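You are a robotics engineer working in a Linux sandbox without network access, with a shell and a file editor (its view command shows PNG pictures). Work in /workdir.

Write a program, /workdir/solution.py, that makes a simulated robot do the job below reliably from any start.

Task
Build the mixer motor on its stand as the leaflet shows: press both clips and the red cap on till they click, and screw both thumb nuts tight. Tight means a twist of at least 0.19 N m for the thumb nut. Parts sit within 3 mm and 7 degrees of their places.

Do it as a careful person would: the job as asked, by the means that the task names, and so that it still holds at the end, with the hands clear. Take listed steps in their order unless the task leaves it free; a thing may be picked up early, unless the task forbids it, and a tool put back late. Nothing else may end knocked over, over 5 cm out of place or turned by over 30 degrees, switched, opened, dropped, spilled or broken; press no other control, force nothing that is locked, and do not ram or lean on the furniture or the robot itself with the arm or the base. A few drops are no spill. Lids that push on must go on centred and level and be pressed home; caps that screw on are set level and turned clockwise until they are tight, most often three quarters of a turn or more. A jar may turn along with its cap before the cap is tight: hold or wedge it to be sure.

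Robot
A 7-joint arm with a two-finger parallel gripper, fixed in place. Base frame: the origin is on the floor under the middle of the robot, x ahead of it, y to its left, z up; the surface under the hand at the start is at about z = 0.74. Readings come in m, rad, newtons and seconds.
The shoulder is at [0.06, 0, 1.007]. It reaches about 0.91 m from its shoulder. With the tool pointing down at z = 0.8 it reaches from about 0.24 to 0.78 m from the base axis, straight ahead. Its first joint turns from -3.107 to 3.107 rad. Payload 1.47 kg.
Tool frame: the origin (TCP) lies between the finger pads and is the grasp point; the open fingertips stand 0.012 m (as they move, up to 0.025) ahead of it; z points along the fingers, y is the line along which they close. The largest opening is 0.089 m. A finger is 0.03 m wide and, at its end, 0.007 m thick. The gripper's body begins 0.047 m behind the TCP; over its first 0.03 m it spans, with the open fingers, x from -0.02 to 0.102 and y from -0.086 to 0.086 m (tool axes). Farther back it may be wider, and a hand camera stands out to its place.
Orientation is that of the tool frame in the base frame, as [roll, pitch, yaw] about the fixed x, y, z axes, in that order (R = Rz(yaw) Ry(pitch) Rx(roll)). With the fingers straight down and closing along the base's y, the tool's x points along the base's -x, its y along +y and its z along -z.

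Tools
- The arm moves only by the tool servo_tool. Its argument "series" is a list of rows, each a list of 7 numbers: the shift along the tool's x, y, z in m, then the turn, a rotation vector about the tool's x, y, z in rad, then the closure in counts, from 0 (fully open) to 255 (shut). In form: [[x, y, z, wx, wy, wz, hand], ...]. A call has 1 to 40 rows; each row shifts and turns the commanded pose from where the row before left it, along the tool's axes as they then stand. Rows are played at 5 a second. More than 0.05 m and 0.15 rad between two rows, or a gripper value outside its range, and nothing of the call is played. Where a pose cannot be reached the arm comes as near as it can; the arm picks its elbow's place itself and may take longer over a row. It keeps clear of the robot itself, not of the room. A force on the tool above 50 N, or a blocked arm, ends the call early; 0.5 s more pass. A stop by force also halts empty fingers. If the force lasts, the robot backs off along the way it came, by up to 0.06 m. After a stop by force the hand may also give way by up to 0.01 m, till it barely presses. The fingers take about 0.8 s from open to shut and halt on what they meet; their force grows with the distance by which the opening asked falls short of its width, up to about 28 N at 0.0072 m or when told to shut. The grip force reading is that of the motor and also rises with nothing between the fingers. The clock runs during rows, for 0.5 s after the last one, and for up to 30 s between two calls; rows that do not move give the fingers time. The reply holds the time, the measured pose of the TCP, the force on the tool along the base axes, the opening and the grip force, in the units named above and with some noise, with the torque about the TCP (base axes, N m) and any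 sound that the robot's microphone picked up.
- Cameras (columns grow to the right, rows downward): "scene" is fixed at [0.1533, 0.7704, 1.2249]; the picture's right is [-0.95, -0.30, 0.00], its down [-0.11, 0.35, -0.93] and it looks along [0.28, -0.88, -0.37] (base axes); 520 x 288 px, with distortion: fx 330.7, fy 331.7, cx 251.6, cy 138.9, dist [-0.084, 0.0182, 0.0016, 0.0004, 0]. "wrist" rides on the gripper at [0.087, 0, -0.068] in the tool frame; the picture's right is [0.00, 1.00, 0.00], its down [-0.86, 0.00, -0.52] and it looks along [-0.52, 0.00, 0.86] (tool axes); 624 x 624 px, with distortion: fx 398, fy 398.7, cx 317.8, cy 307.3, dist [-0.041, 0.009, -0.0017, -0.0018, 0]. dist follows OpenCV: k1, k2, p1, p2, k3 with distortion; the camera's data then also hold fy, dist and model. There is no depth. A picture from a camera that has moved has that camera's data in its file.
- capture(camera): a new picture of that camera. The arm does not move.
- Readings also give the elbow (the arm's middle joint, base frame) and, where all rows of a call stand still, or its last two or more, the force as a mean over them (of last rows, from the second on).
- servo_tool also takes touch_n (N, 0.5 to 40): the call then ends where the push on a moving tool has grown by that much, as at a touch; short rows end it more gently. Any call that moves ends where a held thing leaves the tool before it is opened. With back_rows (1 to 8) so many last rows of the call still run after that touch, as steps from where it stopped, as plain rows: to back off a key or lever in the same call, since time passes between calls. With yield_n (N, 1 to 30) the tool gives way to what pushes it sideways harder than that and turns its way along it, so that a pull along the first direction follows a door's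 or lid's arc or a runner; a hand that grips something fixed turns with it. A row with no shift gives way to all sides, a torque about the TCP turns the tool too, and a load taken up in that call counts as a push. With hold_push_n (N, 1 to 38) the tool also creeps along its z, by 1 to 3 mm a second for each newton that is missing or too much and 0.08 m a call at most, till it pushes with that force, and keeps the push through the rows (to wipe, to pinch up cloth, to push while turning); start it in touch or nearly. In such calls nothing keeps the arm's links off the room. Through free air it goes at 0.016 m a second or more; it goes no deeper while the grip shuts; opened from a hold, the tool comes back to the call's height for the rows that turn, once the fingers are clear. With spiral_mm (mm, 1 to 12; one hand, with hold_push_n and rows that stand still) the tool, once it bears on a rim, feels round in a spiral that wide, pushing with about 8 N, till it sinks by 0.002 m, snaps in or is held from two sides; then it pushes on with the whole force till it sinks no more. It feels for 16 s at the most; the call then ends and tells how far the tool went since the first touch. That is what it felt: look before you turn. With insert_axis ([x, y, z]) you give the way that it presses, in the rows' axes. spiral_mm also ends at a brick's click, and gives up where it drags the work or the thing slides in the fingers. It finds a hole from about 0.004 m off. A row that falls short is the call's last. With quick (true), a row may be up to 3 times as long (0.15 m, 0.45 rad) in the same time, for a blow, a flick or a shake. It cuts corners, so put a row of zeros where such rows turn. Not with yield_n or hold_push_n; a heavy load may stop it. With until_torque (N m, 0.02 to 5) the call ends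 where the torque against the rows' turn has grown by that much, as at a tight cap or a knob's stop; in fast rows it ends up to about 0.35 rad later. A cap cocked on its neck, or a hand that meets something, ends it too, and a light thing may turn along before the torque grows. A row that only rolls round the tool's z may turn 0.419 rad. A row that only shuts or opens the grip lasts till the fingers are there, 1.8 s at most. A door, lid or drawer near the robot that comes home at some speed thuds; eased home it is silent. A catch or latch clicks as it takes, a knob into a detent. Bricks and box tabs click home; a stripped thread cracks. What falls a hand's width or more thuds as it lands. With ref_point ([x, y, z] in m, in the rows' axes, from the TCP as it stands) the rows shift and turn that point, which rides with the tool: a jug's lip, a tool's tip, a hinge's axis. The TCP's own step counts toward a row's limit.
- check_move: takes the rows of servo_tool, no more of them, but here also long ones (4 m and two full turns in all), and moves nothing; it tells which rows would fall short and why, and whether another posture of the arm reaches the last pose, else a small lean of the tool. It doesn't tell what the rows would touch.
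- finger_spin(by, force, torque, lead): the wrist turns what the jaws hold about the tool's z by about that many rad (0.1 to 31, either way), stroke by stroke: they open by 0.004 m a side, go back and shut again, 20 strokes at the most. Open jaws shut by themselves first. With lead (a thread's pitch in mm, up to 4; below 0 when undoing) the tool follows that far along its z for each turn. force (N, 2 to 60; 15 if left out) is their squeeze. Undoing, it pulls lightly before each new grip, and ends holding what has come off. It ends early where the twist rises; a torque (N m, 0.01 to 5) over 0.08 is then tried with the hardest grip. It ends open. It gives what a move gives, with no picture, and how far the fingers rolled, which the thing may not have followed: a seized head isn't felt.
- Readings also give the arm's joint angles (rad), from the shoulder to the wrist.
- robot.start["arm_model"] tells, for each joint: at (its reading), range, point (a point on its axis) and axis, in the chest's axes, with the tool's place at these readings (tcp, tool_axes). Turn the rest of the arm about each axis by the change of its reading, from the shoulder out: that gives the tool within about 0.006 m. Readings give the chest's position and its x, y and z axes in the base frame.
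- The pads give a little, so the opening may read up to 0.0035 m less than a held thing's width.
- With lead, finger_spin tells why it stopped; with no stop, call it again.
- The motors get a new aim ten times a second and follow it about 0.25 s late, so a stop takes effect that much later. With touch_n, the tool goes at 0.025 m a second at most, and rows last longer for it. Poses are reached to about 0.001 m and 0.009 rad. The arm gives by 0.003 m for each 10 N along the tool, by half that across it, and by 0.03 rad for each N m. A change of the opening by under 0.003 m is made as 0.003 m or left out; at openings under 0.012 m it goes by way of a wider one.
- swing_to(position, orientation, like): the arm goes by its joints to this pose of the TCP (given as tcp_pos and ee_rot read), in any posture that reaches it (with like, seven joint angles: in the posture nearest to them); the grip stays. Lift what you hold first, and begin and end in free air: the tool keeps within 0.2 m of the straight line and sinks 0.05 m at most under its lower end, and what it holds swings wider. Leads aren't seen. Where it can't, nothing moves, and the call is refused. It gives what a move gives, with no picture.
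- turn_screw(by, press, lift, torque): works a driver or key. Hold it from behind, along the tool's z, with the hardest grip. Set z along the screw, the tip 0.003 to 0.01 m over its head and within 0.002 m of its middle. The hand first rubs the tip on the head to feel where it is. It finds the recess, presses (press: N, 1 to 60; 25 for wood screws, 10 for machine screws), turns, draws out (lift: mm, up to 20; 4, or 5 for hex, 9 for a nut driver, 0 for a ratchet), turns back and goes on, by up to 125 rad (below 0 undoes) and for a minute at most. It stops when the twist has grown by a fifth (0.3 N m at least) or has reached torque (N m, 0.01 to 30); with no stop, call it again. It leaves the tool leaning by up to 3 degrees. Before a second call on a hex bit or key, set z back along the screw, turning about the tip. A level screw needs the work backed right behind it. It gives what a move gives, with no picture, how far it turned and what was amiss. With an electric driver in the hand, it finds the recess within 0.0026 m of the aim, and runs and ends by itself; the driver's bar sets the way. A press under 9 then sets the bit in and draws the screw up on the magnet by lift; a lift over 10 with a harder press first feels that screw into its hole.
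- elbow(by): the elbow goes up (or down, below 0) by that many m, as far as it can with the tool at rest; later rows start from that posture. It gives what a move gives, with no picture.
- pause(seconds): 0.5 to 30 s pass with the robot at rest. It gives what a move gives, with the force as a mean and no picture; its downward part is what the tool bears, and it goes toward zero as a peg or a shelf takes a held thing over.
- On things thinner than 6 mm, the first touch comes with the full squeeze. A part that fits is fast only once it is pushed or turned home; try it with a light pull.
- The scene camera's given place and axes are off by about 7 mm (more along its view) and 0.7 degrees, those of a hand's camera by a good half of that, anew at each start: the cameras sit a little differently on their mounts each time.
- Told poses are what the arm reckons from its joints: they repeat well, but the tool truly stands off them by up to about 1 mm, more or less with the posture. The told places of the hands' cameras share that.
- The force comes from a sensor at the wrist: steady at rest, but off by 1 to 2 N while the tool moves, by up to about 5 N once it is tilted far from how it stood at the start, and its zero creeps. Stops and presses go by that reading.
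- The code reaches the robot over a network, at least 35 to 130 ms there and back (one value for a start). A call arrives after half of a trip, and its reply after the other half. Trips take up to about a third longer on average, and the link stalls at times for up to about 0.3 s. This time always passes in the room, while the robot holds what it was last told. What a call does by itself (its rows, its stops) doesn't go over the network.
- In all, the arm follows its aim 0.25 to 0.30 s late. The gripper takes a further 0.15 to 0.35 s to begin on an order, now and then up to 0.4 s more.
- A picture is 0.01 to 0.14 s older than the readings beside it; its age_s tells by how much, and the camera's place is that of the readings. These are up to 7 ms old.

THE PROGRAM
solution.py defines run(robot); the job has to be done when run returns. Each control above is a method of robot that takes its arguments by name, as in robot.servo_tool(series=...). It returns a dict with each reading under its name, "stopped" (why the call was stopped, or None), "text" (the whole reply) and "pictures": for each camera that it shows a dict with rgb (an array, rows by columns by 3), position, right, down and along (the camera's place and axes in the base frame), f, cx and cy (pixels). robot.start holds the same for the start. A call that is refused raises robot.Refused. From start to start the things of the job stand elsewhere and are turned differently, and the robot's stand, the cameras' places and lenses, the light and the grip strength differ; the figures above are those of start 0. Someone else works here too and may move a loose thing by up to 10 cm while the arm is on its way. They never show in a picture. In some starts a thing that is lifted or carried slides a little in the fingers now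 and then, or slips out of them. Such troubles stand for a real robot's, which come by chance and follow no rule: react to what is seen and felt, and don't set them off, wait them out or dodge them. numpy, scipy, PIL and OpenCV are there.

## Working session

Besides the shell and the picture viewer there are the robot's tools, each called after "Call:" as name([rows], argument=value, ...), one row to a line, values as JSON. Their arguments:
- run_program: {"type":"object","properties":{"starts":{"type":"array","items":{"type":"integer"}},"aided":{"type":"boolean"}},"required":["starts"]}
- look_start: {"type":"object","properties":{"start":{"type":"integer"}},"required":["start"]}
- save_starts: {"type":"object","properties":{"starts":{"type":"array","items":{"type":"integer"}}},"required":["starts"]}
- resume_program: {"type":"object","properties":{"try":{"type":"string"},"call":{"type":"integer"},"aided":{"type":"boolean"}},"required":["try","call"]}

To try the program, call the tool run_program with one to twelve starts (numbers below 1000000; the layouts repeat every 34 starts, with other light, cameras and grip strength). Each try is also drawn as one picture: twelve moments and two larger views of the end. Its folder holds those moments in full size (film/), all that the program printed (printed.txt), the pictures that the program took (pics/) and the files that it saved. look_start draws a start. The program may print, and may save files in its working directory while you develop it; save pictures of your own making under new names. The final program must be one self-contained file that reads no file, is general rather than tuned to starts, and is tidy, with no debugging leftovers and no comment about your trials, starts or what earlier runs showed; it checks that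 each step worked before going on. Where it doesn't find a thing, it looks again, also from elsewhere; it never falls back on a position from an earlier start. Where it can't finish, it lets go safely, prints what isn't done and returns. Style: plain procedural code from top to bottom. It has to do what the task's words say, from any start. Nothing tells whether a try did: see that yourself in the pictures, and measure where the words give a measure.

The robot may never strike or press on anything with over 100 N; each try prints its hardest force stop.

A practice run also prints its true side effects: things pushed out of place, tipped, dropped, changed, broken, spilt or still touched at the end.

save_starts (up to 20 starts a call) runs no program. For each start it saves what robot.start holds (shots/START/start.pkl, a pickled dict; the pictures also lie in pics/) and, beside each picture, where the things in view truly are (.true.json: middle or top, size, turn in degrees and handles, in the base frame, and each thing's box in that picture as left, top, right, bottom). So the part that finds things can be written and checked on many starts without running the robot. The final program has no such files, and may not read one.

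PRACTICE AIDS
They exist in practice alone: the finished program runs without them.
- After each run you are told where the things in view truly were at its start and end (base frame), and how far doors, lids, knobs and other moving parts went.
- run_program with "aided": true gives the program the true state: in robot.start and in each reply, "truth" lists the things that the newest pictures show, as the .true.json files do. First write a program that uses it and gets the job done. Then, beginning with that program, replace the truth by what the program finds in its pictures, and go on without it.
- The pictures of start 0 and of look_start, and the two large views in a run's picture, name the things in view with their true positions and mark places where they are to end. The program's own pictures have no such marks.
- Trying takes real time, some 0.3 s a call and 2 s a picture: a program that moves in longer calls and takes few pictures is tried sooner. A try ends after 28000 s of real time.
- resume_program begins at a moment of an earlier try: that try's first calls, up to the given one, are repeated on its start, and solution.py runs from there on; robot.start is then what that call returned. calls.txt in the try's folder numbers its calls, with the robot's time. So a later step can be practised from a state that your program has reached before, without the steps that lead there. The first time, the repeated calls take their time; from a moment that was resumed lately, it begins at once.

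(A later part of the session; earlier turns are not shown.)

```bash
cd /workdir && cat src/70_handle.py; cat dev.py exp_main.py export.py
```

```text
# ---------------------------------------------------------------- taking a part

def focused(job, views, kind, T, without):
    return [aimed(job, view, middle_of(kind, T), 1.3 * kind.radius + 8, without) for view in views]


def on_motor(kind, T):
    middle = middle_of(kind, T)
    return np.linalg.norm(middle[:2]) < 48 and middle[2] > 17


def refit(job, part, views):
    """The score and the pose of a loose part near the pose in which it was last seen."""
    kind, T = part.kind, part.pose
    shown = focused(job, views, kind, T, [part])
    if on_motor(kind, T):
        return fit(kind.model, T, shown, (2, 2, 2, 8, 8, 8), pivot=kind.middle)[::-1]
    return settled(job, kind, sweep(kind.model, [T], shown, 4, 0.5, 1.5)[0][1], shown)


def weigh_brush(job, part, views):
    """A brush is only a little longer than high: adds up what the views tell of the way it lies."""
    other = part.pose @ BRUSH_ON_END
    for view in focused(job, views, BRUSH, part.pose, [part]):
        so, otherwise = (fit(BRUSH.model, T, [view], (1, 1, 1, 0, 0, 3), (4, 3, 2, 2), pivot=BRUSH.middle)[1] for T in (part.pose, other))
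        part.sure += so - otherwise
    say(job, "weigh", part.sure)  #dev
    if part.sure < 0:
        part.pose, part.sure = other, -part.sure


def carried(kind, old, new):
    """The least motion that takes a part from the one pose to the other."""
    if kind.round:
        new = min((new @ S for S in kind.same), key=lambda T: between(old[:3, 2], T[:3, 2]))
        return frame(new[:3, 3], turn_onto(old[:3, 2], new[:3, 2]) @ old[:3, :3]) @ inverse(old)
    return min((new @ S @ inverse(old) for S in kind.same), key=angle_of)


def side_views(job, hover):
    """A picture from beside and behind a pose, with the hand turned the same way."""
    return look_from(job, (hover @ frame(offset) for offset in
                           [(-45, 30, -45), (-45, -30, -45), (0, 45, -50), (0, -45, -50), (0, 45, -90), (0, -45, -90)]))


def lose(job, part, why):
    """Forgets where a part is, so that it is looked for there first."""
    job.lost_at.append(middle_of(part.kind, part.pose))
    part.pose, part.doubts = None, part.doubts + 1
    give_up(why)


def approach(job, part, move):
    """Brings the open hand over a part and looks closely. Gives the pose for the grip, or None if the part lies otherwise."""
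    kind, start = part.kind, move.start.pose
    set_fingers(job, move.grip.width + 2 * move.gap)
    tips = apply(move.pick, hand_points(round(move.grip.width))[0])[:, 2].min()
    hover = shifted(move.pick, np.clip(apply(start, kind.skin)[:, 2].max() + 14 - tips, 25, 70) * Z)
    views = side_views(job, hover)
    for last in (False, True):
        if last:
            travel(job, carried(kind, start, part.pose) @ hover)
            views.append(look(job))
        if views:
            score, T = refit(job, part, views)
            say(job, "refit", score, np.array(difference(kind, start, T)), middle_of(kind, T), tilt_of(kind, T), job.robot.miss(kind, T))  #dev
            if score < LIKELY - 0.04 * min(part.doubts, 3) or last and refit(job, part, views[-1:])[0] < 0.25:
                lose(job, part, f"the {kind.name} is no longer where it was")
            part.pose = T
            if last and kind is BRUSH:
                weigh_brush(job, part, views)
            distance, angle = difference(kind, start, part.pose)
            if distance > 7 or angle > 9:
                return None
    pick = carried(kind, start, part.pose) @ move.pick
    if distance < 2.5 and angle < 4 or hand_room(site(job, part, part.pose), pick, move.grip.width, move.gap, np.zeros(3))[0] > -1.5:
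        return pick


def lower(job, goal, force=3.0, **options):
    """Sinks to a pose, but stops at a touch. Gives how far above the pose the tool ends."""
    glide(job, goal, touch_n=force, **options)
    return job.tool[2, 3] - goal[2, 3]


def depth_of(kind, where, T):
    """How far a part at T has to rise to be clear of all that stands round it."""
    return max(-height_over(where.bare(5), apply(T, kind.skin)), 0)


def take(job, part, move, pick):
    """Grips a part and lifts it."""
    kind, width = part.kind, move.grip.width
    above = shifted(pick, (job.aim[2, 3] - pick[2, 3]) * Z)
    move_to(job, above)
    if lower(job, pick) > 2.5 and lower(job, pick) > 2.5:
        say(job, "blocked", job.tool[:3, 3] - pick[:3, 3], np.array(job.reply["contact_force"]))  #dev
        move_to(job, above)
        lose(job, part, f"something is in the way of the fingers at the {kind.name}")
    set_fingers(job, 0)
    say(job, "grip", job.opening, width, job.reply["grasp_force"], np.array(job.reply["contact_force"]), job.tool[:3, 3] - pick[:3, 3])  #dev
    if not width - 3 < job.opening < width + 1.5:
        set_fingers(job, max(width, job.opening) + 2 * move.gap)
        move_to(job, above)
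        lose(job, part, f"the {kind.name} was not gripped as planned")
    job.held, job.width, job.taken_at, job.grip = part, job.opening, pick, move.grip
    job.in_hand = shifted(inverse(move.pick) @ move.start.pose, (inverse(job.tool) @ pick)[:3, 3] * (1, 0, 1))
    move_to(job, shifted(job.aim, max(40, on_motor(kind, part.pose) * depth_of(kind, move.start, part.pose) + 10) * Z), stride=14)


def check_hold(job, view, suspect):
    """Finds how the part sits in the fingers now: as it was taken, rolled on the pads, or slid and swung between them."""
    part, kind, axes = job.held, job.held.kind, view.tool[:3, :3]
    shown = focused(job, [view], kind, view.tool @ job.in_hand, [part])
    pivot = apply(inverse(job.in_hand), (0, 0, 18))

    def best_of(starts, slack):
        return max((fit(kind.model, S, shown, slack, (5, 4, 3, 2, 2, 2), axes, pivot) for S in starts), key=lambda pair: pair[1])

    T, match = best_of([view.tool @ job.in_hand], (1.2, 0.3, 0.8, 0.3, 0.6, 0.5))
    still, rolled, slid = match, (0, 0), (0, 0)  #dev
    if not kind.round and not job.grip.reach[0]:
        starts = [T @ frame(job.grip.centre, rot(Z, angle)) @ frame(-job.grip.centre) for angle in np.arange(-15, 15.1, 1.0)]
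        rolled = best_of([S for _, S in sweep(kind.model, starts, shown, 0, 1)[:2]], (0.7, 0.3, 0.5, 0.3, 0.6, 0.7))
        T, match = rolled if rolled[1] > match + 0.015 else (T, match)
    if suspect or match < 0.42:
        about, down = frame(apply(T, pivot), axes), unit(axes[:, 1] * axes[2, 1] - Z)
        starts = [shifted(about @ frame(R=rot(Y, angle)) @ inverse(about) @ T, 4 * down) for angle in (0, -3, 3, -6, 6, -10, 10, -15, 15, -21, 21)]
        slid = best_of([T] + [S for _, S in sweep(kind.model, starts, shown, 6, 0.5, 1.0, [down])[:3]], (1.5, 0.3, 1.5, 0.5, 4, 0.7))
        T, match = slid if slid[1] > match + 0.1 else (T, match)
    change = inverse(view.tool) @ T @ inverse(job.in_hand)  #dev
    say(job, "hold", float(still), float(max(rolled[1], slid[1])), apply(inverse(view.tool), middle_of(kind, T)) - middle_of(kind, job.in_hand), np.degrees(rotvec(change[:3, :3]))[1:], job.robot.miss(kind, T))  #dev
    job.in_hand = inverse(view.tool) @ T
    if match < 0.22:
        give_up(f"the {kind.name} does not sit in the fingers as it should")


# ---------------------------------------------------------------- setting a part down or into the motor

SHORT = 3.4


def host_error(job, seat, views):
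    """How the thing that takes a part stands off the pose it was thought to have."""
    host = next((p for p in job.parts if p.fitted and p.kind is seat.host), None)
    if host:
        model, T, shown = host.kind.model, host.pose, focused(job, views, host.kind, host.pose, [host])
    else:
        model, T, shown = STAND, np.eye(4), [aimed(job, view, 70 * Z, 110, [STAND]) for view in views]
    found, match = fit(model, T, shown, (1, 1, 0.7, 0, 0, 1 if seat.host is PLATE else 0), (4, 3, 2, 2))
    say(job, "host", match, found[:3, 3] - T[:3, 3], np.degrees(rotvec((found @ inverse(T))[:3, :3]))[2])  #dev
    return found @ inverse(T) if match > 0.25 else np.eye(4)


def placing_pose(job, move):
    """The tool's pose that has the held part at the goal, and how far above that the hand has to stop."""
    kind = job.held.kind
    exact, options = carried(kind, job.aim @ job.in_hand, move.end) @ job.aim, []
    for turn in (0, 4, -4, 8, -8, 15, -15) if kind.round else (0,):
        T = move.end @ frame(R=rot(Z, turn)) @ inverse(move.end) @ exact
        options.append((T, max(-hand_room(move.goal, T, move.grip.width, 3, np.zeros(3))[0], 0), abs(turn) / 10))
    T, lift, _ = min(options, key=lambda option: option[1] + option[2])
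    if lift > move.goal.fall + 2.5 or posture(job, shifted(T, lift * Z), job.joints) is None:
        say(job, "lift", lift)  #dev
        give_up(f"there is no room for the hand to set the {kind.name} down")
    return T, lift


def feel_in(job, place):
    """Lets a part that bears on a rim feel for its way in. Gives how far above its place the tool ends."""
    note(job, job.robot.servo_tool(series=[[0.0] * 6 + [job.closure]] * 3, hold_push_n=6, spiral_mm=3,
                                   insert_axis=(job.aim[:3, :3].T @ -Z).tolist()))
    say(job, "spiral", job.tool[:3, 3] - place[:3, 3], np.array(job.reply["contact_force"]))  #dev
    job.aim = job.tool
    return job.tool[2, 3] - place[2, 3]


def insert(job, place, seat, may_feel):
    """Lowers the held part till it rests, or the hand has to stop. Tells whether it got to its place."""
    bottom = place[2, 3] - 2
    short = lower(job, shifted(place, -2 * Z)) - 2
    say(job, "set", short, bool(job.reply["stopped"]), (job.tool[:3, 3] - place[:3, 3])[:2], (job.tool @ job.in_hand)[:3, 3])  #dev
    if not seat:
        return short < SHORT + 2
    if short > SHORT - 1 or seat.kind is NUT:
        lower(job, shifted(job.aim, (bottom - job.aim[2, 3]) * Z), 7, yield_n=1.5)
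        job.aim, short = job.tool, job.tool[2, 3] - place[2, 3]
        say(job, "yield", short, bool(job.reply["stopped"]), (job.tool[:3, 3] - place[:3, 3])[:2], np.array(job.reply["contact_force"]))  #dev
    if short > SHORT and may_feel:
        short = feel_in(job, place)
        if seat.host is None and np.linalg.norm((job.tool[:3, 3] - place[:3, 3])[:2]) > 3:
            return False
        if short > SHORT:
            short = lower(job, shifted(job.aim, (bottom - job.aim[2, 3]) * Z)) - 2
    return short < SHORT


def bring(job, move):
    """Carries the held part to the goal of a move and lowers it there. Gives the way back up."""
    kind, goal = job.held.kind, move.goal
    proud = THREAD if goal.seat and kind is NUT else 0
    entry = max(depth_of(kind, goal, move.end), move.lift) + 12
    hover = shifted(move.place, (entry - move.lift) * Z)
    views = side_views(job, hover) if goal.seat else []
    for attempt in range(3):
        travel(job, hover)
        views = views[:1] + [look(job)]
        check_hold(job, views[-1], attempt > 0)
        error = host_error(job, goal.seat, views) if goal.seat else np.eye(4)
        place, lift = placing_pose(job, move)
        lift = max(lift, proud)
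        place = error @ shifted(place, lift * Z)
        hover = shifted(place, (entry - lift) * Z)
        move_to(job, hover)
        if insert(job, place, goal.seat, attempt > 0):
            return (entry - lift + 25) * Z
        move_to(job, shifted(job.aim, (hover[2, 3] - job.aim[2, 3]) * Z), stride=10)
        if not goal.seat:
            job.lost_at.append(move.end[:3, 3])
            break
    give_up(f"the {kind.name} does not go to its place")


def press_home(job, most):
    """Pushes down in small steps till a click is heard or the push has grown to the given force."""
    start, rest, job.clicked = job.aim, job.reply["contact_force"][2], False
    for depth in np.arange(2, 14, 0.8):
        if not glide(job, shifted(start, -depth * Z)) or job.clicked or job.reply["contact_force"][2] - rest > most:
            break
    say(job, "press", job.clicked, depth, np.array(job.reply["contact_force"]), job.tool[:3, 3] - start[:3, 3])  #dev
    glide(job, start)
    return job.clicked


def over_motor(job, part, point, turns, opening):
    """Brings the hand, pointing down, 30 mm over the pose that has its fingertips at a point. Gives that pose, or None."""
    ground = obstacles(job, [part])
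    points = np.vstack(hand_points(round(opening)))
    for yaw, aside in sorted(turns, key=lambda turn: angle_of(job.aim[:3, :3].T @ rot(Z, turn[0]) @ DOWN)):
        T = frame(point + aside + tip_ahead(opening) * Z, rot(Z, yaw) @ DOWN)
        joints = posture(job, T)
        if joints is not None and arm_room(job, ground, joints) > 0 and height_over(ground(3), apply(T, points)) > -2:
            set_fingers(job, opening)
            travel(job, shifted(T, 30 * Z))
            return T


def press_with_tips(job, part, force):
    """Pushes a part down with the shut fingers. Tells whether it clicked."""
    top = apply(part.pose, part.kind.top * Z)
    outward = np.sign(top[1]) * Y * 8 * (part.kind is CLIP)
    T = over_motor(job, part, top, [(0, 0), (180, 0), (90, outward), (270, outward)], 0)
    if T is None:
        return False
    clicked = lower(job, shifted(T, -5 * Z)) < 12 and press_home(job, force)
    move_to(job, shifted(job.aim, 45 * Z), stride=20)
    return clicked


def screw_down(job, seat):
    """Turns the nut between the fingers till the twist reaches TIGHT. Tells whether it did."""
    for _ in range(5):
        reply = note(job, job.robot.finger_spin(by=31, torque=TIGHT, lead=1.0))
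        job.aim, job.closure = job.tool, counts_for(job.opening)
        say(job, "spin", reply.get("fingers rolled"), job.tool[:3, 3], reply["stopped"])  #dev
        if reply["stopped"] or job.tool[2, 3] - tip_ahead(job.opening) < seat.pose[2, 3] + 15:
            break
    return "torque asked for" in str(reply["stopped"])


def tighten(job, part, seat):
    """Takes hold of a nut that is on its stud and screws it down. Tells whether it is tight."""
    T = over_motor(job, part, np.r_[seat.pose[:2, 3], part.pose[2, 3] + 20.5], [(yaw, 0) for yaw in range(0, 360, 30)], 38)
    if T is None:
        return False
    tight = lower(job, T) < 2.5 and screw_down(job, seat)
    move_to(job, shifted(job.aim, 45 * Z), stride=20)
    return tight


def seen_in_seat(job, part, seat):
    """Looks at a part that was let go over its seat. Tells whether it sits there; if not, notes where it is."""
    kind, views = part.kind, [look(job)] + side_views(job, job.aim)
    error = np.eye(4) if kind is ARMATURE else host_error(job, seat, views)
    home = min(alike_poses(kind, seat.pose), key=lambda T: angle_of(inverse(T) @ part.pose))
    shown = focused(job, views, kind, home, [part])
    match = fit(kind.model, error @ home, shown, (0.7, 0.7, 1, 1, 1, 1), (4, 3, 2, 2))[1]
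    T, best = max((fit(kind.model, shifted(error @ home, up * Z), shown, (1.5, 1.5, 3, 8, 8, 3), (5, 4, 3, 2, 2, 2))
                   for up in (0, 3, 6, 10)), key=lambda pair: pair[1])
    distance, angle = difference(kind, inverse(error) @ T, home)
    say(job, "inspect", match, best, (inverse(error) @ T)[:3, 3] - home[:3, 3], angle, "true", job.robot.miss(kind, home))  #dev
    seated = match > 0.3 and (best < match + 0.1 or distance < 4 and angle < 6)
    part.pose = home if seated else T
    if not seated and best < 0.4:
        lose(job, part, f"the {kind.name} is not in its place")
    return seated


def put(job, part, move):
    """Sets the held part down at the goal of a move; in its seat, also makes it fast and checks it."""
    kind, seat = part.kind, move.goal.seat
    up = bring(job, move)
    if hasattr(job.robot, "hook"): job.robot.hook(job, part, move)  #dev
    job.held, part.pose = None, move.end
    fast = not seat or kind not in (CLIP, CAP, NUT) or (screw_down(job, seat) if kind is NUT else press_home(job, 24))
    set_fingers(job, move.grip.width + 6)
    move_to(job, shifted(job.aim, up), stride=20)
    for _ in range(3 if seat else 0):
        seated = seen_in_seat(job, part, seat)
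        part.fitted = seated and fast
        distance, angle = difference(kind, part.pose, seat.pose)
        if part.fitted or distance > 4 + THREAD or angle > 20:
            break
        fast = tighten(job, part, seat) if kind is NUT else press_with_tips(job, part, 12 if fast else 36) or fast
"""development wrapper: logs calls, keeps pictures"""
import pickle, time, numpy as np, cv2, os, copy
SKIP=('stops so far','stopped','text','time_s','tcp_pos','ee_rot','contact_force','moment','grip_width','grasp_force','joint angles','elbow',"joints allow a turn about the tool's z of",'chest position','chest axes','truth','pictures')
NAMES={'motor bearing':'bearing','mixer armature':'armature','air baffle':'air baffle','wound stator':'stator','insulating collar':'collar','brush plate':'brush plate','motor brush':'brush','copper choke':'choke','bearing bridge':'bridge','brush clip':'clip','thumb nut':'thumb nut','bearing cap':'red cap'}
class Wrap:
    def __init__(s,robot,verbose=False,n=0):
        s.r=robot; s.Refused=robot.Refused; s.start=robot.start; s.n=n; s.t0=time.time(); s.verbose=verbose; s.job=None; s.truth=robot.start.get('truth')
        s.hook=lambda *a:None; s.log=open('log.txt','w'); os.makedirs('v',exist_ok=True)
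    def keep(s,view):
        j=s.job; d=slim(view)
        if j is not None: d['job']=state(j); d['truth']=s.truth
        pickle.dump(d,open(f'v/{s.n}.pkl','wb'))
    def checkpoint(s,job,name): checkpoint(job,name)
    def miss(s,kind,T):
        import lib
        if not s.truth: return ''
        c=lib.middle_of(kind,T); C=[(lib.apply(s.job.from_base,np.array(t['centre'])*1000),t['tilt']) for t in s.truth if NAMES.get(t['name'])==kind.name]
        if not C: return 'T?'
        p,t=min(C,key=lambda p:np.linalg.norm(p[0]-c)); return 'T'+str(np.round(p-c,1)).replace(' ',',').replace(',,',',').replace('[,','[')+(f' tilt{t}' if t else '')
    def __getattr__(s,name):
        f=getattr(s.r,name)
        def call(**k):
            s.n+=1
            try: r=f(**k)
            except s.Refused as e:
                print(f'[{s.n}] REFUSED {name} {e}',flush=True); raise
            if r.get('truth'): s.truth=r['truth']
            x={a:b for a,b in r.items() if a not in SKIP}
            o={a:b for a,b in k.items() if a not in('series','like','position','orientation')}
            t=f"[{s.n}] {name} {len(k.get('series',[])) or ''} {o or ''} t={r.get('time_s')} rt={time.time()-s.t0:.0f} p={r.get('tcp_pos')} F={r.get('contact_force')} M={r.get('moment')} w={r.get('grip_width')} g={r.get('grasp_force')} q={r.get('joint angles')} {x or ''}" if name!='capture' else f'[{s.n}] capture'
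            print(t,file=s.log,flush=True)
            if s.verbose: print('   ',t,flush=True)
            elif x and name!='capture':
                y={a:b for a,b in x.items() if 'force on the tool changed' not in str(a)+str(b) and a not in('mean force','fingers rolled','strokes')}
                if y: print(f'   [{s.n}] {name}',str(y)[:300],flush=True)
            return r
        return call
def slim(v):
    d={k:x for k,x in vars(v).items() if k not in('tone','rgb','colours','fields')}; d['png']=cv2.imencode('.png',v.rgb)[1]; return d
def fat(d):
    from types import SimpleNamespace
    d=dict(d); rgb=cv2.imdecode(d.pop('png'),1)
    return SimpleNamespace(rgb=rgb,colours=None,fields={},tone=cv2.GaussianBlur(np.sqrt(rgb.astype(np.float32)+12)*20,(0,0),0.7),**d)
def state(job):
    d={k:v for k,v in vars(job).items() if k not in('robot','floor','reply','parts','held')}
    d['parts']=[{**{k:v for k,v in vars(p).items() if k!='seat'},'kind':p.kind.name} for p in job.parts]
    d['held']=next((i for i,p in enumerate(job.parts) if p is job.held),None)
    return d
def restore(d,robot=None,floor=True):
    import lib
    job=lib.Record(**{'keep_clear':[],**d}); K={k.name:k for k in lib.KINDS}
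    job.parts=[lib.Record(**{'sure':0.02,**p,'kind':K[p['kind']]}) for p in d['parts']]
    job.held=None if d['held'] is None else job.parts[d['held']]
    job.robot=robot
    if floor: job.floor=lib.fixture_map(job)
    return job
def checkpoint(job,name):
    pickle.dump((job.robot.n,state(job)),open(f'cp_{name}.pkl','wb')); print(f'== checkpoint {name} at call {job.robot.n}',flush=True)
def start(robot,verbose=False):
    import lib, glob
    if robot.start['time_s']>0.5:
        n,d=pickle.load(open('/workdir/'+open("/workdir/resume.txt").read().split()[0],'rb'))
        n=int((open("/workdir/resume.txt").read().split()+[n])[1]); job=restore(d,Wrap(robot,verbose,n)); lib.note(job,robot.start)
    else: job=lib.begin(Wrap(robot,verbose))
    job.robot.job=job
    return job
import sys; sys.path.insert(0,'/workdir')
import lib
from lib import *
import dev, traceback
np.set_printoptions(suppress=True,linewidth=200)
def run(robot):
    job=dev.start(robot)
    try:
        if not job.parts:
            survey(job)
            say(job,'SURVEY',[p.kind.name+str(job.robot.miss(p.kind,p.pose) if 0 else '') for p in job.parts if p.pose is None])
        build(job)
    except Exception: traceback.print_exc(file=sys.stdout)
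    say(job,'END',fitted_count(job))
    print(' '*3000+'.')
"""export.py: writes the single-file solution.py from src/*.py"""
import glob,re,subprocess
s=''.join(open(f).read().rstrip('\n')+'\n\n\n' for f in sorted(glob.glob('/workdir/src/*.py')))
s=''.join(l for l in s.splitlines(True) if not l.rstrip().endswith('#dev'))
s=re.sub(r'\n{4,}','\n\n\n',s).rstrip('\n')+'\n'
compile(s,'solution.py','exec')
open('/workdir/solution.py','w').write(s); print(len(s.splitlines()),'lines')
```

```bash
cd /workdir && cat src/45_find.py; cat offline.py why.py lying.py sm.py
```

```text
# ---------------------------------------------------------------- finding the parts in pictures

# Hues as the logarithms of red and of blue over green, counted from the hue of the mat.
HUES = {"ground": [(-0.02, -0.02), (0.01, 0.01), (0.1, -0.08), (0.2, -0.12), (0.29, -0.15), (0.33, -0.24)],
        "light": [(0.12, 0.09), (0.13, 0.02), (0.1, 0.18), (0.2, 0.08)],
        "brown": [(0.32, 0.02), (0.42, -0.04), (0.52, -0.13)],
        "copper": [(0.55, -0.3), (0.7, -0.55), (0.8, -0.8)],
        "brass": [(0.14, -0.3), (0.15, -0.55), (0.35, -0.6), (0.5, -1.0)],
        "red": [(0.75, 0.02), (1.0, -0.05)],
        "blue": [(-0.02, 0.33), (-0.2, 0.3), (-0.25, 0.55)],
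        "dark": []}
COLOURS = list(HUES)
SURE, LIKELY = 0.54, 0.42


def mat_colour(views):
    x, y = np.meshgrid(np.arange(-100, 420, 10), np.arange(-190, 80, 10))
    P = np.c_[x.ravel(), y.ravel(), 0 * x.ravel()]
    return np.median(np.vstack([sample(v.rgb, project(v, P)[unblocked(v, P)]) for v in views]), 0)


def colour_map(job, view):
    """The number of each pixel's colour."""
    if view.colours is None:
        level = np.log((cv2.GaussianBlur(view.rgb.astype(np.float32), (0, 0), 0.9) + 10) / (job.mat + 10).astype(np.float32))
        red, blue = level[..., 0] - level[..., 1], level[..., 2] - level[..., 1]
        line = np.arange(-128, 128) / 100
        table = np.argmin([np.min([np.hypot(line[:, None] - u, line - v) for u, v in hues], 0)
                           for hues in HUES.values() if hues], 0).astype(np.uint8)
        view.colours = table[tuple((hue * 100 + 128.5).clip(0, 255).astype(np.uint8) for hue in (red, blue))]
        grey = view.colours == COLOURS.index("light")
        black = (view.colours == COLOURS.index("ground")) & (level[..., 1] < -0.9) & (red < 0.2)
        view.colours[black | grey & (level[..., 1] < -0.15)] = COLOURS.index("dark")
    return view.colours


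def coloured(numbers, names):
    return np.isin(np.arange(len(COLOURS)), [COLOURS.index(name) for name in names])[numbers]


def hull_of(solid):
    """Points whose hull encloses a solid."""
    kind, (a, b, c, d, z0, z1) = solid
    if kind == "box":
        along = [np.linspace(low, high, int((high - low) / 40) + 2) for low, high in ((a, b), (c, d), (z0, z1))]
        return np.array(list(itertools.product(*along)))
    return np.array([(a + c * np.cos(t), b + c * np.sin(t), z) for t in np.arange(16) * np.pi / 8 for z in (z0, z1)])


def known_things(job, view, without):
    """All that is known to stand in the view, apart from the flat ground, as solids with their poses."""
    stand = [LABEL] + ([] if any(q is STAND for q in without) else STAND.solids[1:])
    return (view.hand + [(stand, np.eye(4)), (BOARD.solids[1:], job.board), (LEAFLET, job.leaflet)]
            + [(p.kind.model.solids, view.tool @ job.in_hand if p is job.held else p.pose)
               for p in job.parts if p.pose is not None and not any(p is q for q in without)])


def aimed(job, view, centre, radius, without=()):
    """A copy of the view whose blockers are the known solids near its line of sight to a ball."""
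    eye, near = view.pose[:3, 3], []
    share = np.linspace(0.1, 1.6, 61)
    along, room = eye + share[:, None] * (centre - eye), radius * share + 0.013 * np.linalg.norm(centre - eye)
    for solids, T in known_things(job, view, without):
        near.append(([s for s in solids if np.any(distance_to([s], apply(inverse(T), along)) < room)], T))
    colour_map(job, view)
    return Record(**{**vars(view), "blockers": [pair for pair in near if pair[0]]})


def best_views(job, views, centre, radius, without=(), most=3):
    """The nearest views that show a ball well."""
    ball = centre + 0.6 * radius * np.vstack([np.eye(3), -np.eye(3)[:2], np.zeros((2, 3))])
    shown = [aimed(job, v, centre, 1.3 * radius + 8, without) for v in views if in_picture(v, project(v, centre), 12)]
    worth = [unblocked(v, ball).mean() ** 2 / np.linalg.norm(v.pose[:3, 3] - centre) * (unblocked(v, ball).mean() > 0.4) for v in shown]
    return [shown[i] for i in np.argsort(worth)[::-1][:most] if worth[i] > 0]


def overlap(kind, T, views):
    """How well the part's outline covers the pixels of its colours there: from 0 to 1."""
    centre, back, both, either, telling = middle_of(kind, T), inverse(T), 0, 20, 0
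    u, v = np.meshgrid(*[np.linspace(-1, 1, 35)] * 2)
    disc = np.dstack([u, v])[np.hypot(u, v) <= 1] * (kind.radius + 3)
    for view in views:
        eye = view.pose[:3, 3]
        P = centre + disc @ turn_onto(Z, centre - eye)[:, :2].T
        P = P[unblocked(view, P)]
        inside = hidden(kind.model.solids, apply(back, P + unit(P - eye) * kind.radius), apply(back, eye))
        ground = eye + (P - eye) * (eye[2] / np.maximum(eye[2] - P[:, 2:], 1))
        plain = np.all((ground[:, :2] > MAT_LOW + 3) & (ground[:, :2] < MAT_HIGH - 3), 1) & unblocked(view, ground)
        at = np.rint(project(view, P)).astype(int)
        numbers = view.colours[at[:, 1], at[:, 0]]
        painted = coloured(numbers, kind.colours)
        counted = plain | inside & (kind.colours[0] not in ("dark", "light", "blue"))
        both += np.sum(painted & inside & counted)
        either += np.sum((painted | inside) & counted) + 0.2 * np.sum(inside & ~counted)
        telling += np.sum(coloured(numbers, kind.colours[:1]) & inside)
    return both / either * min(telling / (0.06 * either), 1)


def likely_spots(job, kind, views, without=()):
    """Places where the views agree on a patch of the part's telling colour, the clearest first."""
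    names, radius, heights = kind.spot
    cell = 2.0 if radius < 15 else 4.0
    x, y = np.meshgrid(*(np.arange(low - 20, high + 20, cell) for low, high in zip(MAT_LOW, MAT_HIGH)))
    level = job.floor[(x - MAP_LOW[0]).astype(int), (y - MAP_LOW[1]).astype(int)]
    line = np.arange(-round(1.7 * radius / cell), round(1.7 * radius / cell) + 1) * cell
    r = np.hypot(line[:, None], line)
    inner, outer = ((part / part.sum()).astype(np.float32) for part in (r <= radius, (r > 1.25 * radius) & (r <= line[-1])))
    paints = []
    for view in views:
        paint = np.dstack([coloured(colour_map(job, view), names.split()), np.ones(view.rgb.shape[:2])]).astype(np.float32)
        for solids, T in known_things(job, view, without):
            for solid in solids if solids is not LEAFLET or kind.top < 100 else ():
                corners = np.maximum(apply(T, hull_of(solid)), (-np.inf, -np.inf, 0))
                corners = corners[(corners - view.pose[:3, 3]) @ view.pose[:3, 2] > 10]
                if len(corners):
                    cv2.fillConvexPoly(paint, cv2.convexHull(np.rint(project(view, corners)).astype(np.int32)), (0, 0))
        paints.append(paint)
    found = []
    for height in heights:
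        places = np.dstack([x, y, np.where(level < 13, level, 0) + height]).astype(np.float32)
        total = np.zeros(x.shape + (2,), np.float32)
        for view, paint in zip(views, paints):
            pixels = project(view, places)
            total += sample(paint, pixels) * in_picture(view, pixels)[..., None]
        within, round_it = cv2.filter2D(total, -1, inner), cv2.filter2D(total, -1, outer)
        glow = within[..., 0] / (within[..., 1] + 0.5) - round_it[..., 0] / (round_it[..., 1] + 0.2)
        glow[(level > places[..., 2]) | (np.abs(x) > MAT_HIGH[0] + 5) | (y < MAT_LOW[1] - 5)] = 0
        peaks = (glow == cv2.dilate(glow, (r <= radius + 4).astype(np.uint8))) & (glow > 0.06)
        found += zip(glow[peaks], places[peaks].astype(float))
    spots = []
    for _, place in sorted(found, key=lambda pair: -pair[0]):
        if all(np.linalg.norm((place - other)[:2]) > radius for other in spots):
            spots.append(place)
    return spots


def laid(job, kind, R, place):
    """The part turned by R, with its anchor over a place, lowered onto the fixtures."""
    T = frame(place - R @ kind.anchor, R)
    return shifted(T, -height_over(job.floor, apply(T, kind.skin)) * Z)


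def lying_turns(kind, tilts):
    """The different ways in which a part may be turned, as it lies flat or is tilted from that."""
    step = np.clip(170 / kind.radius, 4, 15)
    kept, marks = kind.turns.setdefault(tilts, []), np.zeros((0, 3, 3))
    if kept:
        return kept
    for tilt, up in itertools.product(tilts, kind.rests[:1 if any(tilts) and kind.radius > 25 else None]):
        for side, yaw in itertools.product(range(0, 360, 15) if tilt else (0,), np.arange(0, 360, 15 if tilt else step)):
            R = rot(rot(Z, side) @ X, tilt) @ rot(Z, yaw) @ turn_onto(up, Z)
            alike = marks[:, :, 2] @ R[:, 2] if kind.round else (np.einsum("nij,ij->n", marks, R) - 1) / 2
            if not np.any(alike > np.cos(np.radians((1.2 * step + 3 if kind.round else 24) if tilt else 0.9 * step))):
                kept.append(R)
                marks = np.concatenate([marks, [R @ S[:3, :3] for S in kind.same]])
    return kept


def settled(job, kind, T, views):
    """Fits a part near the pose T, lying flat if it nearly does. Gives a score from 0 to 1, and the pose."""
    T, match = fit(kind.model, T, views, (3, 3, 2, 12, 12, 12), (4, 3, 3, 2, 2, 2), pivot=kind.middle)
    results = [(np.sqrt(match * overlap(kind, T, views)) - 0.03, T)]
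    for up, S in itertools.product(kind.rests, kind.same):
        up = S[:3, :3] @ up
        if kind.round:
            up = rot(Z, heading(T[2, :3])) @ np.array([np.hypot(up[0], up[1]), 0, up[2]])
        if between(T[:3, :3] @ up, Z) < 12:
            flat = laid(job, kind, turn_onto(T[:3, :3] @ up, Z) @ T[:3, :3], apply(T, kind.anchor))
            flat, match = fit(kind.model, flat, views, (2, 2, 0.5, 0, 0, 8), (3, 2, 2), pivot=kind.middle)
            results.append((np.sqrt(match * overlap(kind, flat, views)), flat))
            break
    return max(results, key=lambda pair: pair[0])


def pose_near(job, kind, place, views, turns, radius):
    """The best of the given turns for a part near a place, as (score, pose)."""
    poses = [laid(job, kind, R, place) for R in turns]
    poses = [T for T in poses if apply(T, kind.skin)[:, 2].min() < 23]
    tried = sweep(kind.model, poses, views, radius, 1.0 if radius < 10 else 1.5, 1.2)[:12]
    tried = sorted(tried, key=lambda pair: -pair[0] - overlap(kind, pair[1], views))
    best = []
    for _, T in tried:
        if len(best) < 3 and all(difference(kind, T, other)[1] > 20 for other in best):
            best.append(T)
    return max([settled(job, kind, T, views) for T in best] + [(0.0, None)], key=lambda pair: pair[0])


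def find_fixture(model, near, views, spread):
    """Finds the board or the leaflet round its usual place by its outline."""
    shown = sorted(views, key=lambda view: -len(seen_edges(model, near, view)[0]))[:4]
    poses = [frame(near[:3, 3] + (x, y, 0), rot(Z, yaw) @ near[:3, :3]) for yaw in np.arange(-7.5, 8, 1.5)
             for x in range(-spread, spread + 1, 25) for y in (-25, 0, 25)]
    fits = [fit(model, T, shown, (5, 5, 0.5, 0, 0, 2)) for _, T in sweep(model, poses, shown, 18, 2, 1.5)[:4]]
    return max(fits, key=lambda pair: pair[1])[0]


def best_pose(job, part, place, views, radius):
    """The part's pose near a place: lying flat, or else leaning on something. Gives (score, pose)."""
    kind = part.kind
    shown = best_views(job, views, place, kind.radius, [part])
    if not shown:
        return 0.0, None
    best = pose_near(job, kind, place, shown, lying_turns(kind, (0,)), radius)
    i, j = (place[:2] - MAP_LOW).astype(int)
    reach = int(kind.radius + 4)
    uneven = np.ptp(job.floor[i - reach:i + reach, j - reach:j + reach]) > 2
    if (best[0] > 0.25 or kind is ARMATURE) and best[0] < (0.8 if uneven else SURE):
        best = max(best, pose_near(job, kind, place, shown, lying_turns(kind, (22, 43)), radius), key=lambda pair: pair[0])
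    return best


def stands_free(job, part, T):
    """Tells whether a part at T would be neither in nor under another known part."""
    others = [(p.kind, p.pose) for p in job.parts if p.pose is not None and p is not part and p is not job.held]
    mine = apply(T, part.kind.skin[::3])
    return all(np.linalg.norm(middle_of(part.kind, T) - middle_of(kind, other)) > 0.4 * min(kind.radius, part.kind.radius)
               and np.mean(hidden(kind.model.solids, apply(inverse(other), mine), apply(inverse(other), T[:3, 3] + 9999 * Z))) < 0.3
               for kind, other in others)


def find_parts(job, views, least):
    """Looks in the views for all parts whose place is not known. Gives the places that fell short of the least score."""
    doubtful = []
    for kind in KINDS:
        missing = [part for part in job.parts if part.kind is kind and part.pose is None]
        found = []
        for place in likely_spots(job, kind, views)[:len(missing) + 4] if missing else ():
            found.append(best_pose(job, missing[0], place, views, 0.3 * kind.spot[1] + 5))
            if sum(score > SURE for score, _ in found) >= len(missing):
                break
        if missing: say(job, "find", kind.name, np.array([score for score, _ in found]), [middle_of(kind, T).round().tolist() for s, T in found if s > 0.4])  #dev
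        for score, T in sorted(found, key=lambda pair: -pair[0])[:len(missing) + 1]:
            if missing and score > 0.25 and stands_free(job, missing[0], T):
                if score > least:
                    part = missing.pop(0)
                    part.pose, part.sure = T, 0.02
                    if kind is BRUSH and abs(T[2, 1]) > 0.7:
                        part.pose = T @ BRUSH_ON_END
                else:
                    doubtful.append(middle_of(kind, T))
    return doubtful


def forget_moved(job, views):
    """Forgets the place of each loose part that the views should show there, but don't."""
    for part in job.parts:
        if part.pose is not None and not part.fitted and part is not job.held:
            shown = best_views(job, views, middle_of(part.kind, part.pose), part.kind.radius, [part])
            if shown and settled(job, part.kind, sweep(part.kind.model, [part.pose], shown, 2, 1)[0][1], shown)[0] < 0.3:
                say(job, "forget", part.kind.name)  #dev
                part.pose = None


from data import *
import time,sys,os
SH={'red cap':'cap','brush plate':'plate','air baffle':'baffle','thumb nut':'nut'}
def make(s):
    R=Record(start=load(s)); job=begin(R)
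    if os.path.exists(f"tmp/found{s}.pkl") and s in (15,32):
        j,_=survey(s); job.from_base=j.from_base; job.board,job.leaflet,poses=pickle.load(open(f'tmp/found{s}.pkl','rb'))
        job.floor=fixture_map(job); job.parts=[Record(kind=k,pose=None,fitted=False,doubts=0,moves=0) for k in KINDS for _ in range(k.count)]
        for p,T in zip(job.parts,poses): p.pose=T
    else:
        T=pickle.load(open('tmp/ST.pkl','rb'))[s]; T=T.copy(); T[2,3]=740; job.from_base=inverse(T); job.parts=[]
        K={SH.get(k.name,k.name):k for k in KINDS}
        for t in things(s,job):
            k=K[t.name]; R=rot(Z,t.yaw)@rot(Y,t.tilt if t.tilt>=85 else 0)
            job.parts.append(Record(kind=k,pose=laid(job,k,R,t.c),fitted=False,doubts=0,moves=0))
    note(job,R.start if hasattr(R,'start') else load(s)); job.aim=job.tool
    return job
def one(s):
    job=make(s); out=f'{s}: '; t0=time.process_time()
    for seat in SEATS:
        P=[p for p in job.parts if p.kind is seat.kind and not p.fitted and p.pose is not None]
        if not P:
            job.parts.append(Record(kind=seat.kind,pose=seat.pose,fitted=True)); continue
        p=P[0]; txt=''
        for n in range(4):
            t1=time.process_time(); m=next_move(job,p,seat); dt=time.process_time()-t1
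            if not m: txt+=f'FAIL at {middle_of(p.kind,p.pose).round()} tilt{tilt_of(p.kind,p.pose):.0f} {dt:.0f}s'; break
            done=m.goal.seat is not None
            if V or not done or m.cost>10 or n: txt+=f'({m.cost:.0f} w{m.grip.width:.0f} L{lean_of(m.pick):.0f}>{lean_of(m.place):.0f} lift{m.lift:.0f}'+(f' t{tilt_of(p.kind,p.pose):.0f}>{tilt_of(p.kind,m.end):.0f}' if not done or tilt_of(p.kind,p.pose)>5 else '')+(f' {dt:.0f}s' if dt>3 else '')+')'
            p.pose=m.goal.pose; job.aim=m.place
            if done: break
        p.pose=seat.pose; p.fitted=True
        if txt: out+=f' {SH.get(p.kind.name,p.kind.name)}{txt}'
    return out+f' [{time.process_time()-t0:.0f}s]'
V='-v' in sys.argv
if __name__=='__main__':
    from multiprocessing import Pool
    for o in Pool(2).imap(one,[int(a) for a in sys.argv[1:] if a!='-v'] or range(34)): print(o,flush=True)
"""why(job,part): per grip line and lean: '.' no room, 'b' no bite, 'j' no posture, 'a' arm room, 'u' not above, number = cost"""
import lib; from lib import *
def why(job,p,ground=None):
    start=site(job,p,p.pose,ground=ground); P=pinches(p.kind,start.pose); rows={}; real=lib.posture_cost; lib.posture_cost=lambda *a:0
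    for x in P:
        c=pinch_costs(job,p.kind,start,x); lean=round(np.degrees(np.arcsin(x.R[2,0])))
        if c.min()==np.inf: t='.'
        else:
            T=frame(x.origins[c.argmin()],x.R); q=posture(job,T)
            t='j' if q is None else 'a' if arm_room(job,start.full,q)<0 else 'u' if posture(job,shifted(T,70*Z),q) is None else f'{c.min():.0f}'
        rows.setdefault((x.grip.width,tuple(x.grip.centre.round().tolist()),round(heading(x.R[:,0]))),[]).append((lean,t))
    lib.posture_cost=real
    print(p.kind.name,middle_of(p.kind,p.pose).round(),'outward',round(heading(shoulder_way(job,p.pose[:3,3]))))
    for k,v in rows.items():
        if any(t!='.' for _,t in v): print(f'{str(k):34s}',' '.join(f'{t:>2s}' for _,t in sorted(v)))
"""planner on each kind in each rest, in free space"""
from offline import *
def one(a):
    si,ri,(x,y),yaw=a; job=make(2); seat=SEATS[si]; k=seat.kind
    job.parts=[Record(kind=s.kind,pose=s.pose,fitted=True,doubts=0,moves=0) for s in SEATS[:si]]
    p=Record(kind=k,pose=laid(job,k,rot(Z,yaw)@turn_onto(k.rests[ri],Z),np.array([x,y,0.])),fitted=False,doubts=0,moves=0); job.parts.append(p)
    t=time.process_time(); txt=''
    for n in range(5):
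        m=next_move(job,p,seat)
        if not m: txt+=f'FAIL(t{tilt_of(k,p.pose):.0f})'; break
        txt+=f'c{m.cost:.0f}w{m.grip.width:.0f}L{lean_of(m.pick):.0f}>{lean_of(m.place):.0f},'; p.pose=m.goal.pose; job.aim=m.place
        if m.goal.seat: break
    else: txt+='LOOP'
    return txt+f'{time.process_time()-t:.0f}s'
if __name__=='__main__':
    from multiprocessing import Pool
    pool=Pool(2); cases=[((180,-80),10),((180,-80),100),((-300,-30),200),((-300,-30),310),((330,100),55)]
    for si in [int(a) for a in sys.argv[1:]] or (0,1,2,3,4,5,6,8,10,12,13,14,15):
        k=SEATS[si].kind
        for ri in range(1,len(k.rests)):
            print(k.name,k.rests[ri].round(1),pool.map(one,[(si,ri,c,y) for c,y in cases],1),flush=True)
"""compact summary of runs: sm.py RUN... ; shows only what is out of the ordinary"""
import sys,re,glob,os
W=int(os.environ.get('W',900))
def num(s): return [float(x) for x in re.findall(r'-?\d+\.?\d*(?:e-?\d+)?',s)]
for run in sys.argv[1:]:
  for d in sorted(glob.glob(f'/workdir/runs/{run}*')):
    out=[]; 
    for l in open(d+'/printed.txt'):
        l=re.sub(' +',' ',l.strip()); m=re.match(r'\[(\d+) (\d+)s\] (\w+) ?(.*)',l)
        if not m:
            if l.startswith('== checkpoint'): out.append('|'+l.split()[2])
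            elif l.startswith('Trying again'): out.append('!'+l[14:60])
            elif 'heard' in l and 'stopped' not in l:
                if 'snap' not in l: out.append('~'+l.split("'")[3])
            elif len(l)>2 and 'first touch' not in l and 'left the tool' not in l: out.append('?'+l[:70])
            continue
        n,t,k,r=m.groups()
        if k=='PLAN':
            a=r.split(' w ')[0].rsplit(' ',1); ll=num(r.split('lean')[1])
            out.append(f"{a[0].split()[-1][:5]}@{n}"+('' if 'seat' in r else '>rest')+(f"(c{float(a[1]):.0f} L{ll[0]:.0f}>{ll[1]:.0f})" if float(a[1])>12 else ''))
        elif k=='hold':
            v=num(r.split('T')[0])
            if max(map(abs,v[2:5]))>2 or max(map(abs,v[5:7]))>2 or max(v[:2])<.4: out.append(f'hold{v}')
        elif k in('yield','spiral','blocked','resync','lift','forget'): out.append(f'{k}@{n}:{r[:5] if k in ("yield","lift") else r[:18]}')
        elif k=='press': out.append('press'+r[0]+f'{num(r)[3]:.0f}')
        elif k=='spin': out.append(f'spin{num(r)[0]:.0f}z{num(r)[3]:.0f}')
        elif k=='inspect':
            v=num(r.split('true')[0]); T=num(r.split('true')[1])
            if v[0]<.42 or v[1]>v[0]+.08 or (T and max(map(abs,T[:3]))>2.6) or len(T)>3: out.append(f'insp@{n}:{v[0]}/{v[1]} T{T}')
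        elif k in('END','SURVEY'): out.append(f'{k} {r} {t}s' if k=='END' else r)
    out=[o for i,o in enumerate(out) if i==0 or o!=out[i-1]]
    s=' '.join(out)
    s=re.sub(r'\|\d+ \w+@\d+( \w+@\d+)? (?=\|)','',s)
    print(d.split('/')[-1],s if len(s)<W else s[:W//2]+' ... '+s[-W//2:],'\n')
```

```bash
cd /workdir && cat runs/0[12]*/log.txt | grep finger_spin | sed 's/.*q=\[[^]]*\]//' | sed 's/[0-9.]\+/N/g' | cut -c1-260 | sort | uniq -c | sort -rn | head; grep -h "finger_spin" runs/0[12]*/printed.txt | grep -i "too hard" | head -5 | cut -c1-300; grep -h " spin " runs/022*/printed.txt | cut -c1-200 | sed 's/.*\] \([a-zN].*\)/\1/' | sort | uniq -c | sort -rn | head; cat runs/0[12]*/log.txt | grep -o "'heard': '[^']*'" | sort | uniq -c
```

```text
     16  {'mean force': [-N, N, N], 'fingers rolled': N, 'strokes': N}
     16  {'mean force': [-N, N, -N], 'fingers rolled': N, 'strokes': N}
     13  {'mean force': [N, N, -N], 'fingers rolled': N, 'strokes': N}
     10  {'mean force': [N, -N, -N], 'fingers rolled': N, 'strokes': N}
      9  {'mean force': [N, -N, N], 'fingers rolled': N, 'strokes': N}
      9  {'mean force': [-N, -N, -N], 'fingers rolled': N, 'strokes': N}
      6  {'mean force': [-N, -N, N], 'fingers rolled': N, 'strokes': N}
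      5  {'mean force': [N, N, N], 'fingers rolled': N, 'strokes': N}
      1  {'mean force': [N, -N, N], 'heard': 'thud', 'stops so far': 'N, the hardest at N N', 'fingers rolled': N, 'strokes': N}
      1  {'mean force': [-N, -N, N], 'heard': 'thud', 'fingers rolled': N, 'strokes': N}
     41 None
     18 the twist at the wrist rose to the torque asked for
      2 it turns too hard, or the strokes slip, at about 0.25 N m
     55 'heard': 'snap'
      7 'heard': 'thud'
```

```bash
cd /workdir && grep -h -E " press | set | yield " runs/022*/printed.txt | grep " press " | cut -c1-110 | awk '{print $4,$5,$6,$7,$8,$9,$10}' | head -50 | column -c 200; grep -n -E "red cap|press|heard" runs/022_start21/printed.txt | sed -n '8,24p' | cut -c1-170
```

```text
190:[449 567s] press False 13.2 [-3.2 -2.  14.9] [-0.14  0.99 -3.3 ]
193:[473 590s] press False 13.2 [-5.7 -2.7 19.5] [ 0.33  1.32 -0.4 ]
196:[496 610s] press False 13.2 [-6.2 -2.8 19.4] [ 0.26  0.97 -0.4 ]
199:[519 630s] press False 13.2 [-7.6 -4.3 20.7] [ 0.11  0.83 -0.5 ]
200:[521 632s] PLAN red cap 1.0 w 40 lean 0 0 lift 0.0 seat
207:[551 660s] press False 13.2 [-3.7 -1.8 15.3] [ 1.04  0.9  -2.  ]
210:[575 682s] press False 13.2 [-6.3 -2.6 19.6] [ 0.61  1.04 -0.1 ]
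213:[598 702s] press False 13.2 [-6.3 -2.9 19.8] [ 0.4   0.83 -0.4 ]
216:[621 722s] press False 13.2 [-7.5 -4.2 19.8] [ 0.4   0.97 -0.5 ]
217:[623 724s] PLAN red cap 1.0 w 40 lean 0 0 lift 0.0 seat
224:[653 752s] press False 13.2 [-6.4 -3.9 17.8] [ 0.88  0.88 -2.1 ]
227:[677 774s] press False 13.2 [-7.5 -4.7 20.3] [ 0.82  0.69 -0.4 ]
230:[700 794s] press False 13.2 [-7.2 -4.6 20.3] [ 0.68  0.83 -0.5 ]
233:[723 814s] press False 13.2 [-5.9 -2.5 20.1] [ 0.54  0.83 -0.5 ]
234:[725 816s] PLAN red cap 1.0 w 40 lean 0 0 lift 0.0 seat
241:[755 844s] press False 13.2 [-5.3 -2.2 17.8] [ 0.34  0.89 -1.3 ]
244:[779 867s] press False 13.2 [-5.9 -3.2 19.4] [-0.1   1.47 -0.2 ]bash: column: command not found
```

```bash
cd /workdir && grep -h " press " runs/022_start1*/printed.txt runs/022_start2[02]/printed.txt | cut -c1-110 | awk '{print $4,$5,$6,$7,$8,$9,$10,$11,$12,$13}' | tr -s ' ' | paste - - - | head -20; sed -n '182,190p' runs/022_start21/printed.txt | cut -c1-150; grep -n thud runs/0[12]*/log.txt | cut -c1-60; for r in $(grep -l "too hard" runs/022*/printed.txt); do echo $r; grep -E "spin|PLAN thumb|END" $r | cut -c1-150; done
```

```text
True 10.8 [-6.2 -4. 17.5] [ 0.49 1.39 -1.3 ]	True 10.8 [-5.9 -4.2 16.8] [ 0.32 -0. -1. ]	True 8.4 [-2.9 -2.3 11.8] [ 0.42 0.28 -1.5 ]
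True 9.2 [-2.8 -2.1 13.7] [ 0.47 0.96 -1.4 ]	True 10.8 [-5. -4.2 13.9] [ 1.21 0.4 -1.3 ]	True 6.8 [-3.3 -2.6 10.2] [ 0.17 0.75 -1.2 ]
True 10.0 [-6.2 -5.4 16.1] [ 0.07 0.83 -1.2 ]	True 10.0 [-5.7 -6.8 15.6] [ 0.16 0.68 -0.9 ]	False 13.2 [ 0.2 -1.3 5.6] [ 0.64 1.06 -7.3
True 8.4 [-2.5 -2.4 11.3] [ 0.75 0.38 -1.3 ]	True 10.0 [-5.2 -1. 14.3] [ 0.92 1.36 -1.7 ]	True 8.4 [-6. -1.9 13.1] [ 0.53 0.37 -1.1 ]
True 6.8 [-3.5 -2. 10.4] [ 0.75 -0.16 -1.3 ]	True 8.4 [-3.3 0.2 13.1] [ 0.2 1.1 -1.3] 	True 8.4 [-7.6 0.4 14.3] [ 0.29 -0.32 -1.3 ]
True 6.0 [-2.1 0.2 9.7] [ 0.17 0.63 -1.4 ]	True 11.6 [-6.6 -1.7 15.9] [ 0.78 1.36 -1.4 ]	True 12.4 [-4.9 -3. 14.4] [ 0.19 0.77 -1.3 ]
True 9.2 [-1.6 -1.1 9.8] [-0.16 1.36 -1.5 ] 	True 10.8 [-7.3 1.3 15.8] [ 0.62 0.33 -1.3 ]	True 10.0 [-7.9 0.6 15.8] [ 1.05 0.33 -1.5 ]
True 6.0 [-6.6 -0.4 11.9] [-0. -0.4 -1.6] 	True 10.0 [-7.5 -1.8 16.6] [-0.41 0.78 -1.2 ] 	True 10.0 [-8.8 -2.6 15.3] [-0.13 0.21 -1.2 ] 
True 6.0 [-5.2 -0.2 9.4] [-0.07 0.07 -2.1 ] 	True 9.2 [-2.8 3.5 14.3] [ 0.51 1.9 -1.1 ]	True 10.0 [-3.5 5.8 14.6] [ 0.51 0.33 -1.4 ]
True 6.8 [-0.4 2.8 10.4] [ 0.58 1.09 -1.1 ]		
[419 537s] refit 0.84 [0.87 1.6 ] [-287.74  164.01    5.94] 1.6 T[-0.5,0.1,0.9]
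[421 539s] refit 0.8 [0.55 0.  ] [-287.68  163.83    6.36] 0.0 T[-0.6,0.3,0.5]
[424 544s] grip 39.9 40 27.6 [0.1 0.6 0. ] [-0.15  0.31  0.09]
[431 552s] hold 0.61 0.0 [ 0.01  0.01 -0.19] [-0.24  0.  ] T[-0.3,0.6,-0.3]
[431 552s] host 0.66 [-0.36 -0.46  0.93] 0.0
   [433] servo_tool {'heard': 'snap'}
[433 554s] set 2.81 True [0.71 0.17] [  0.28  -0.31 142.24]
[434 555s] yield -1.29 False [0.57 0.31] [ 2.4 -0.9 -0.2]
[449 567s] press False 13.2 [-3.2 -2.  14.9] [-0.14  0.99 -3.3 ]
runs/017_start4/log.txt:1:[372] servo_tool 1  t=460.9 rt=2 p
runs/019_start2/log.txt:790:[792] finger_spin  {'by': 31, 't
runs/019_start2/log.txt:821:[823] swing_to   t=1207.8 rt=156
runs/019_start3/log.txt:522:[523] swing_to   t=682.7 rt=942 
runs/019_start3/log.txt:967:[968] finger_spin  {'by': 31, 't
runs/020_start6/log.txt:159:[159] servo_tool 3  t=437.7 rt=7
runs/022_start23/log.txt:368:[369] swing_to   t=490.7 rt=750
runs/022_start14/printed.txt
[445 548s] PLAN thumb nut 1.89 w 25.4 lean 10 10 lift 0.0 [ 266. -112.    0.]
[463 576s] PLAN thumb nut 1.49 w 25.4 lean 0 0 lift 0.0 seat
[482 658s] spin 19.72 [-37.58  -0.51 184.02] None
[483 720s] spin 15.71 [-38.14   0.05 183.12] None
[484 780s] spin 8.45 [-38.    -0.09 183.32] None
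[485 820s] spin 3.58 [-38.     0.19 182.92] the twist at the wrist rose to the torque asked for
[490 824s] PLAN thumb nut 1.44 w 25.4 lean 0 0 lift 0.0 seat
[508 908s] spin 18.85 [ 37.87  -0.5  185.12] None
[509 970s] spin 15.71 [ 37.94  -0.29 184.42] None
[510 996s] spin 2.44 [ 37.66   0.27 183.42] it turns too hard, or the strokes slip, at about 0.25 N m
[519 1064s] spin 12.74 [ 38.23  -0.57 180.92] None
[520 1137s] spin 8.94 [ 38.23  -0.57 181.12] the twist at the wrist rose to the torque asked for
[524 1140s] END 17
runs/022_start17/printed.txt
[490 614s] PLAN thumb nut 1.56 w 25.4 lean 0 0 lift 0.0 seat
[512 702s] spin 21.12 [-38.41   0.2  184.24] None
[513 763s] spin 15.88 [-38.26   0.06 180.94] None
[514 798s] spin 3.02 [-38.41   0.06 180.94] the twist at the wrist rose to the torque asked for
[519 802s] PLAN thumb nut 1.49 w 25.4 lean 10 10 lift 0.0 [-270.   -120.      9.28]
[536 823s] PLAN thumb nut 1.5 w 25.4 lean 0 0 lift 0.0 seat
[555 905s] spin 19.02 [ 37.4    0.24 183.64] None
[556 967s] spin 15.71 [ 37.32  -0.12 181.44] None
[557 994s] spin 2.27 [ 37.61   0.73 181.54] it turns too hard, or the strokes slip, at about 0.25 N m
[566 1024s] spin 0.37 [ 37.4   -0.19 181.84] the twist at the wrist rose to the torque asked for
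[570 1026s] END 17
```

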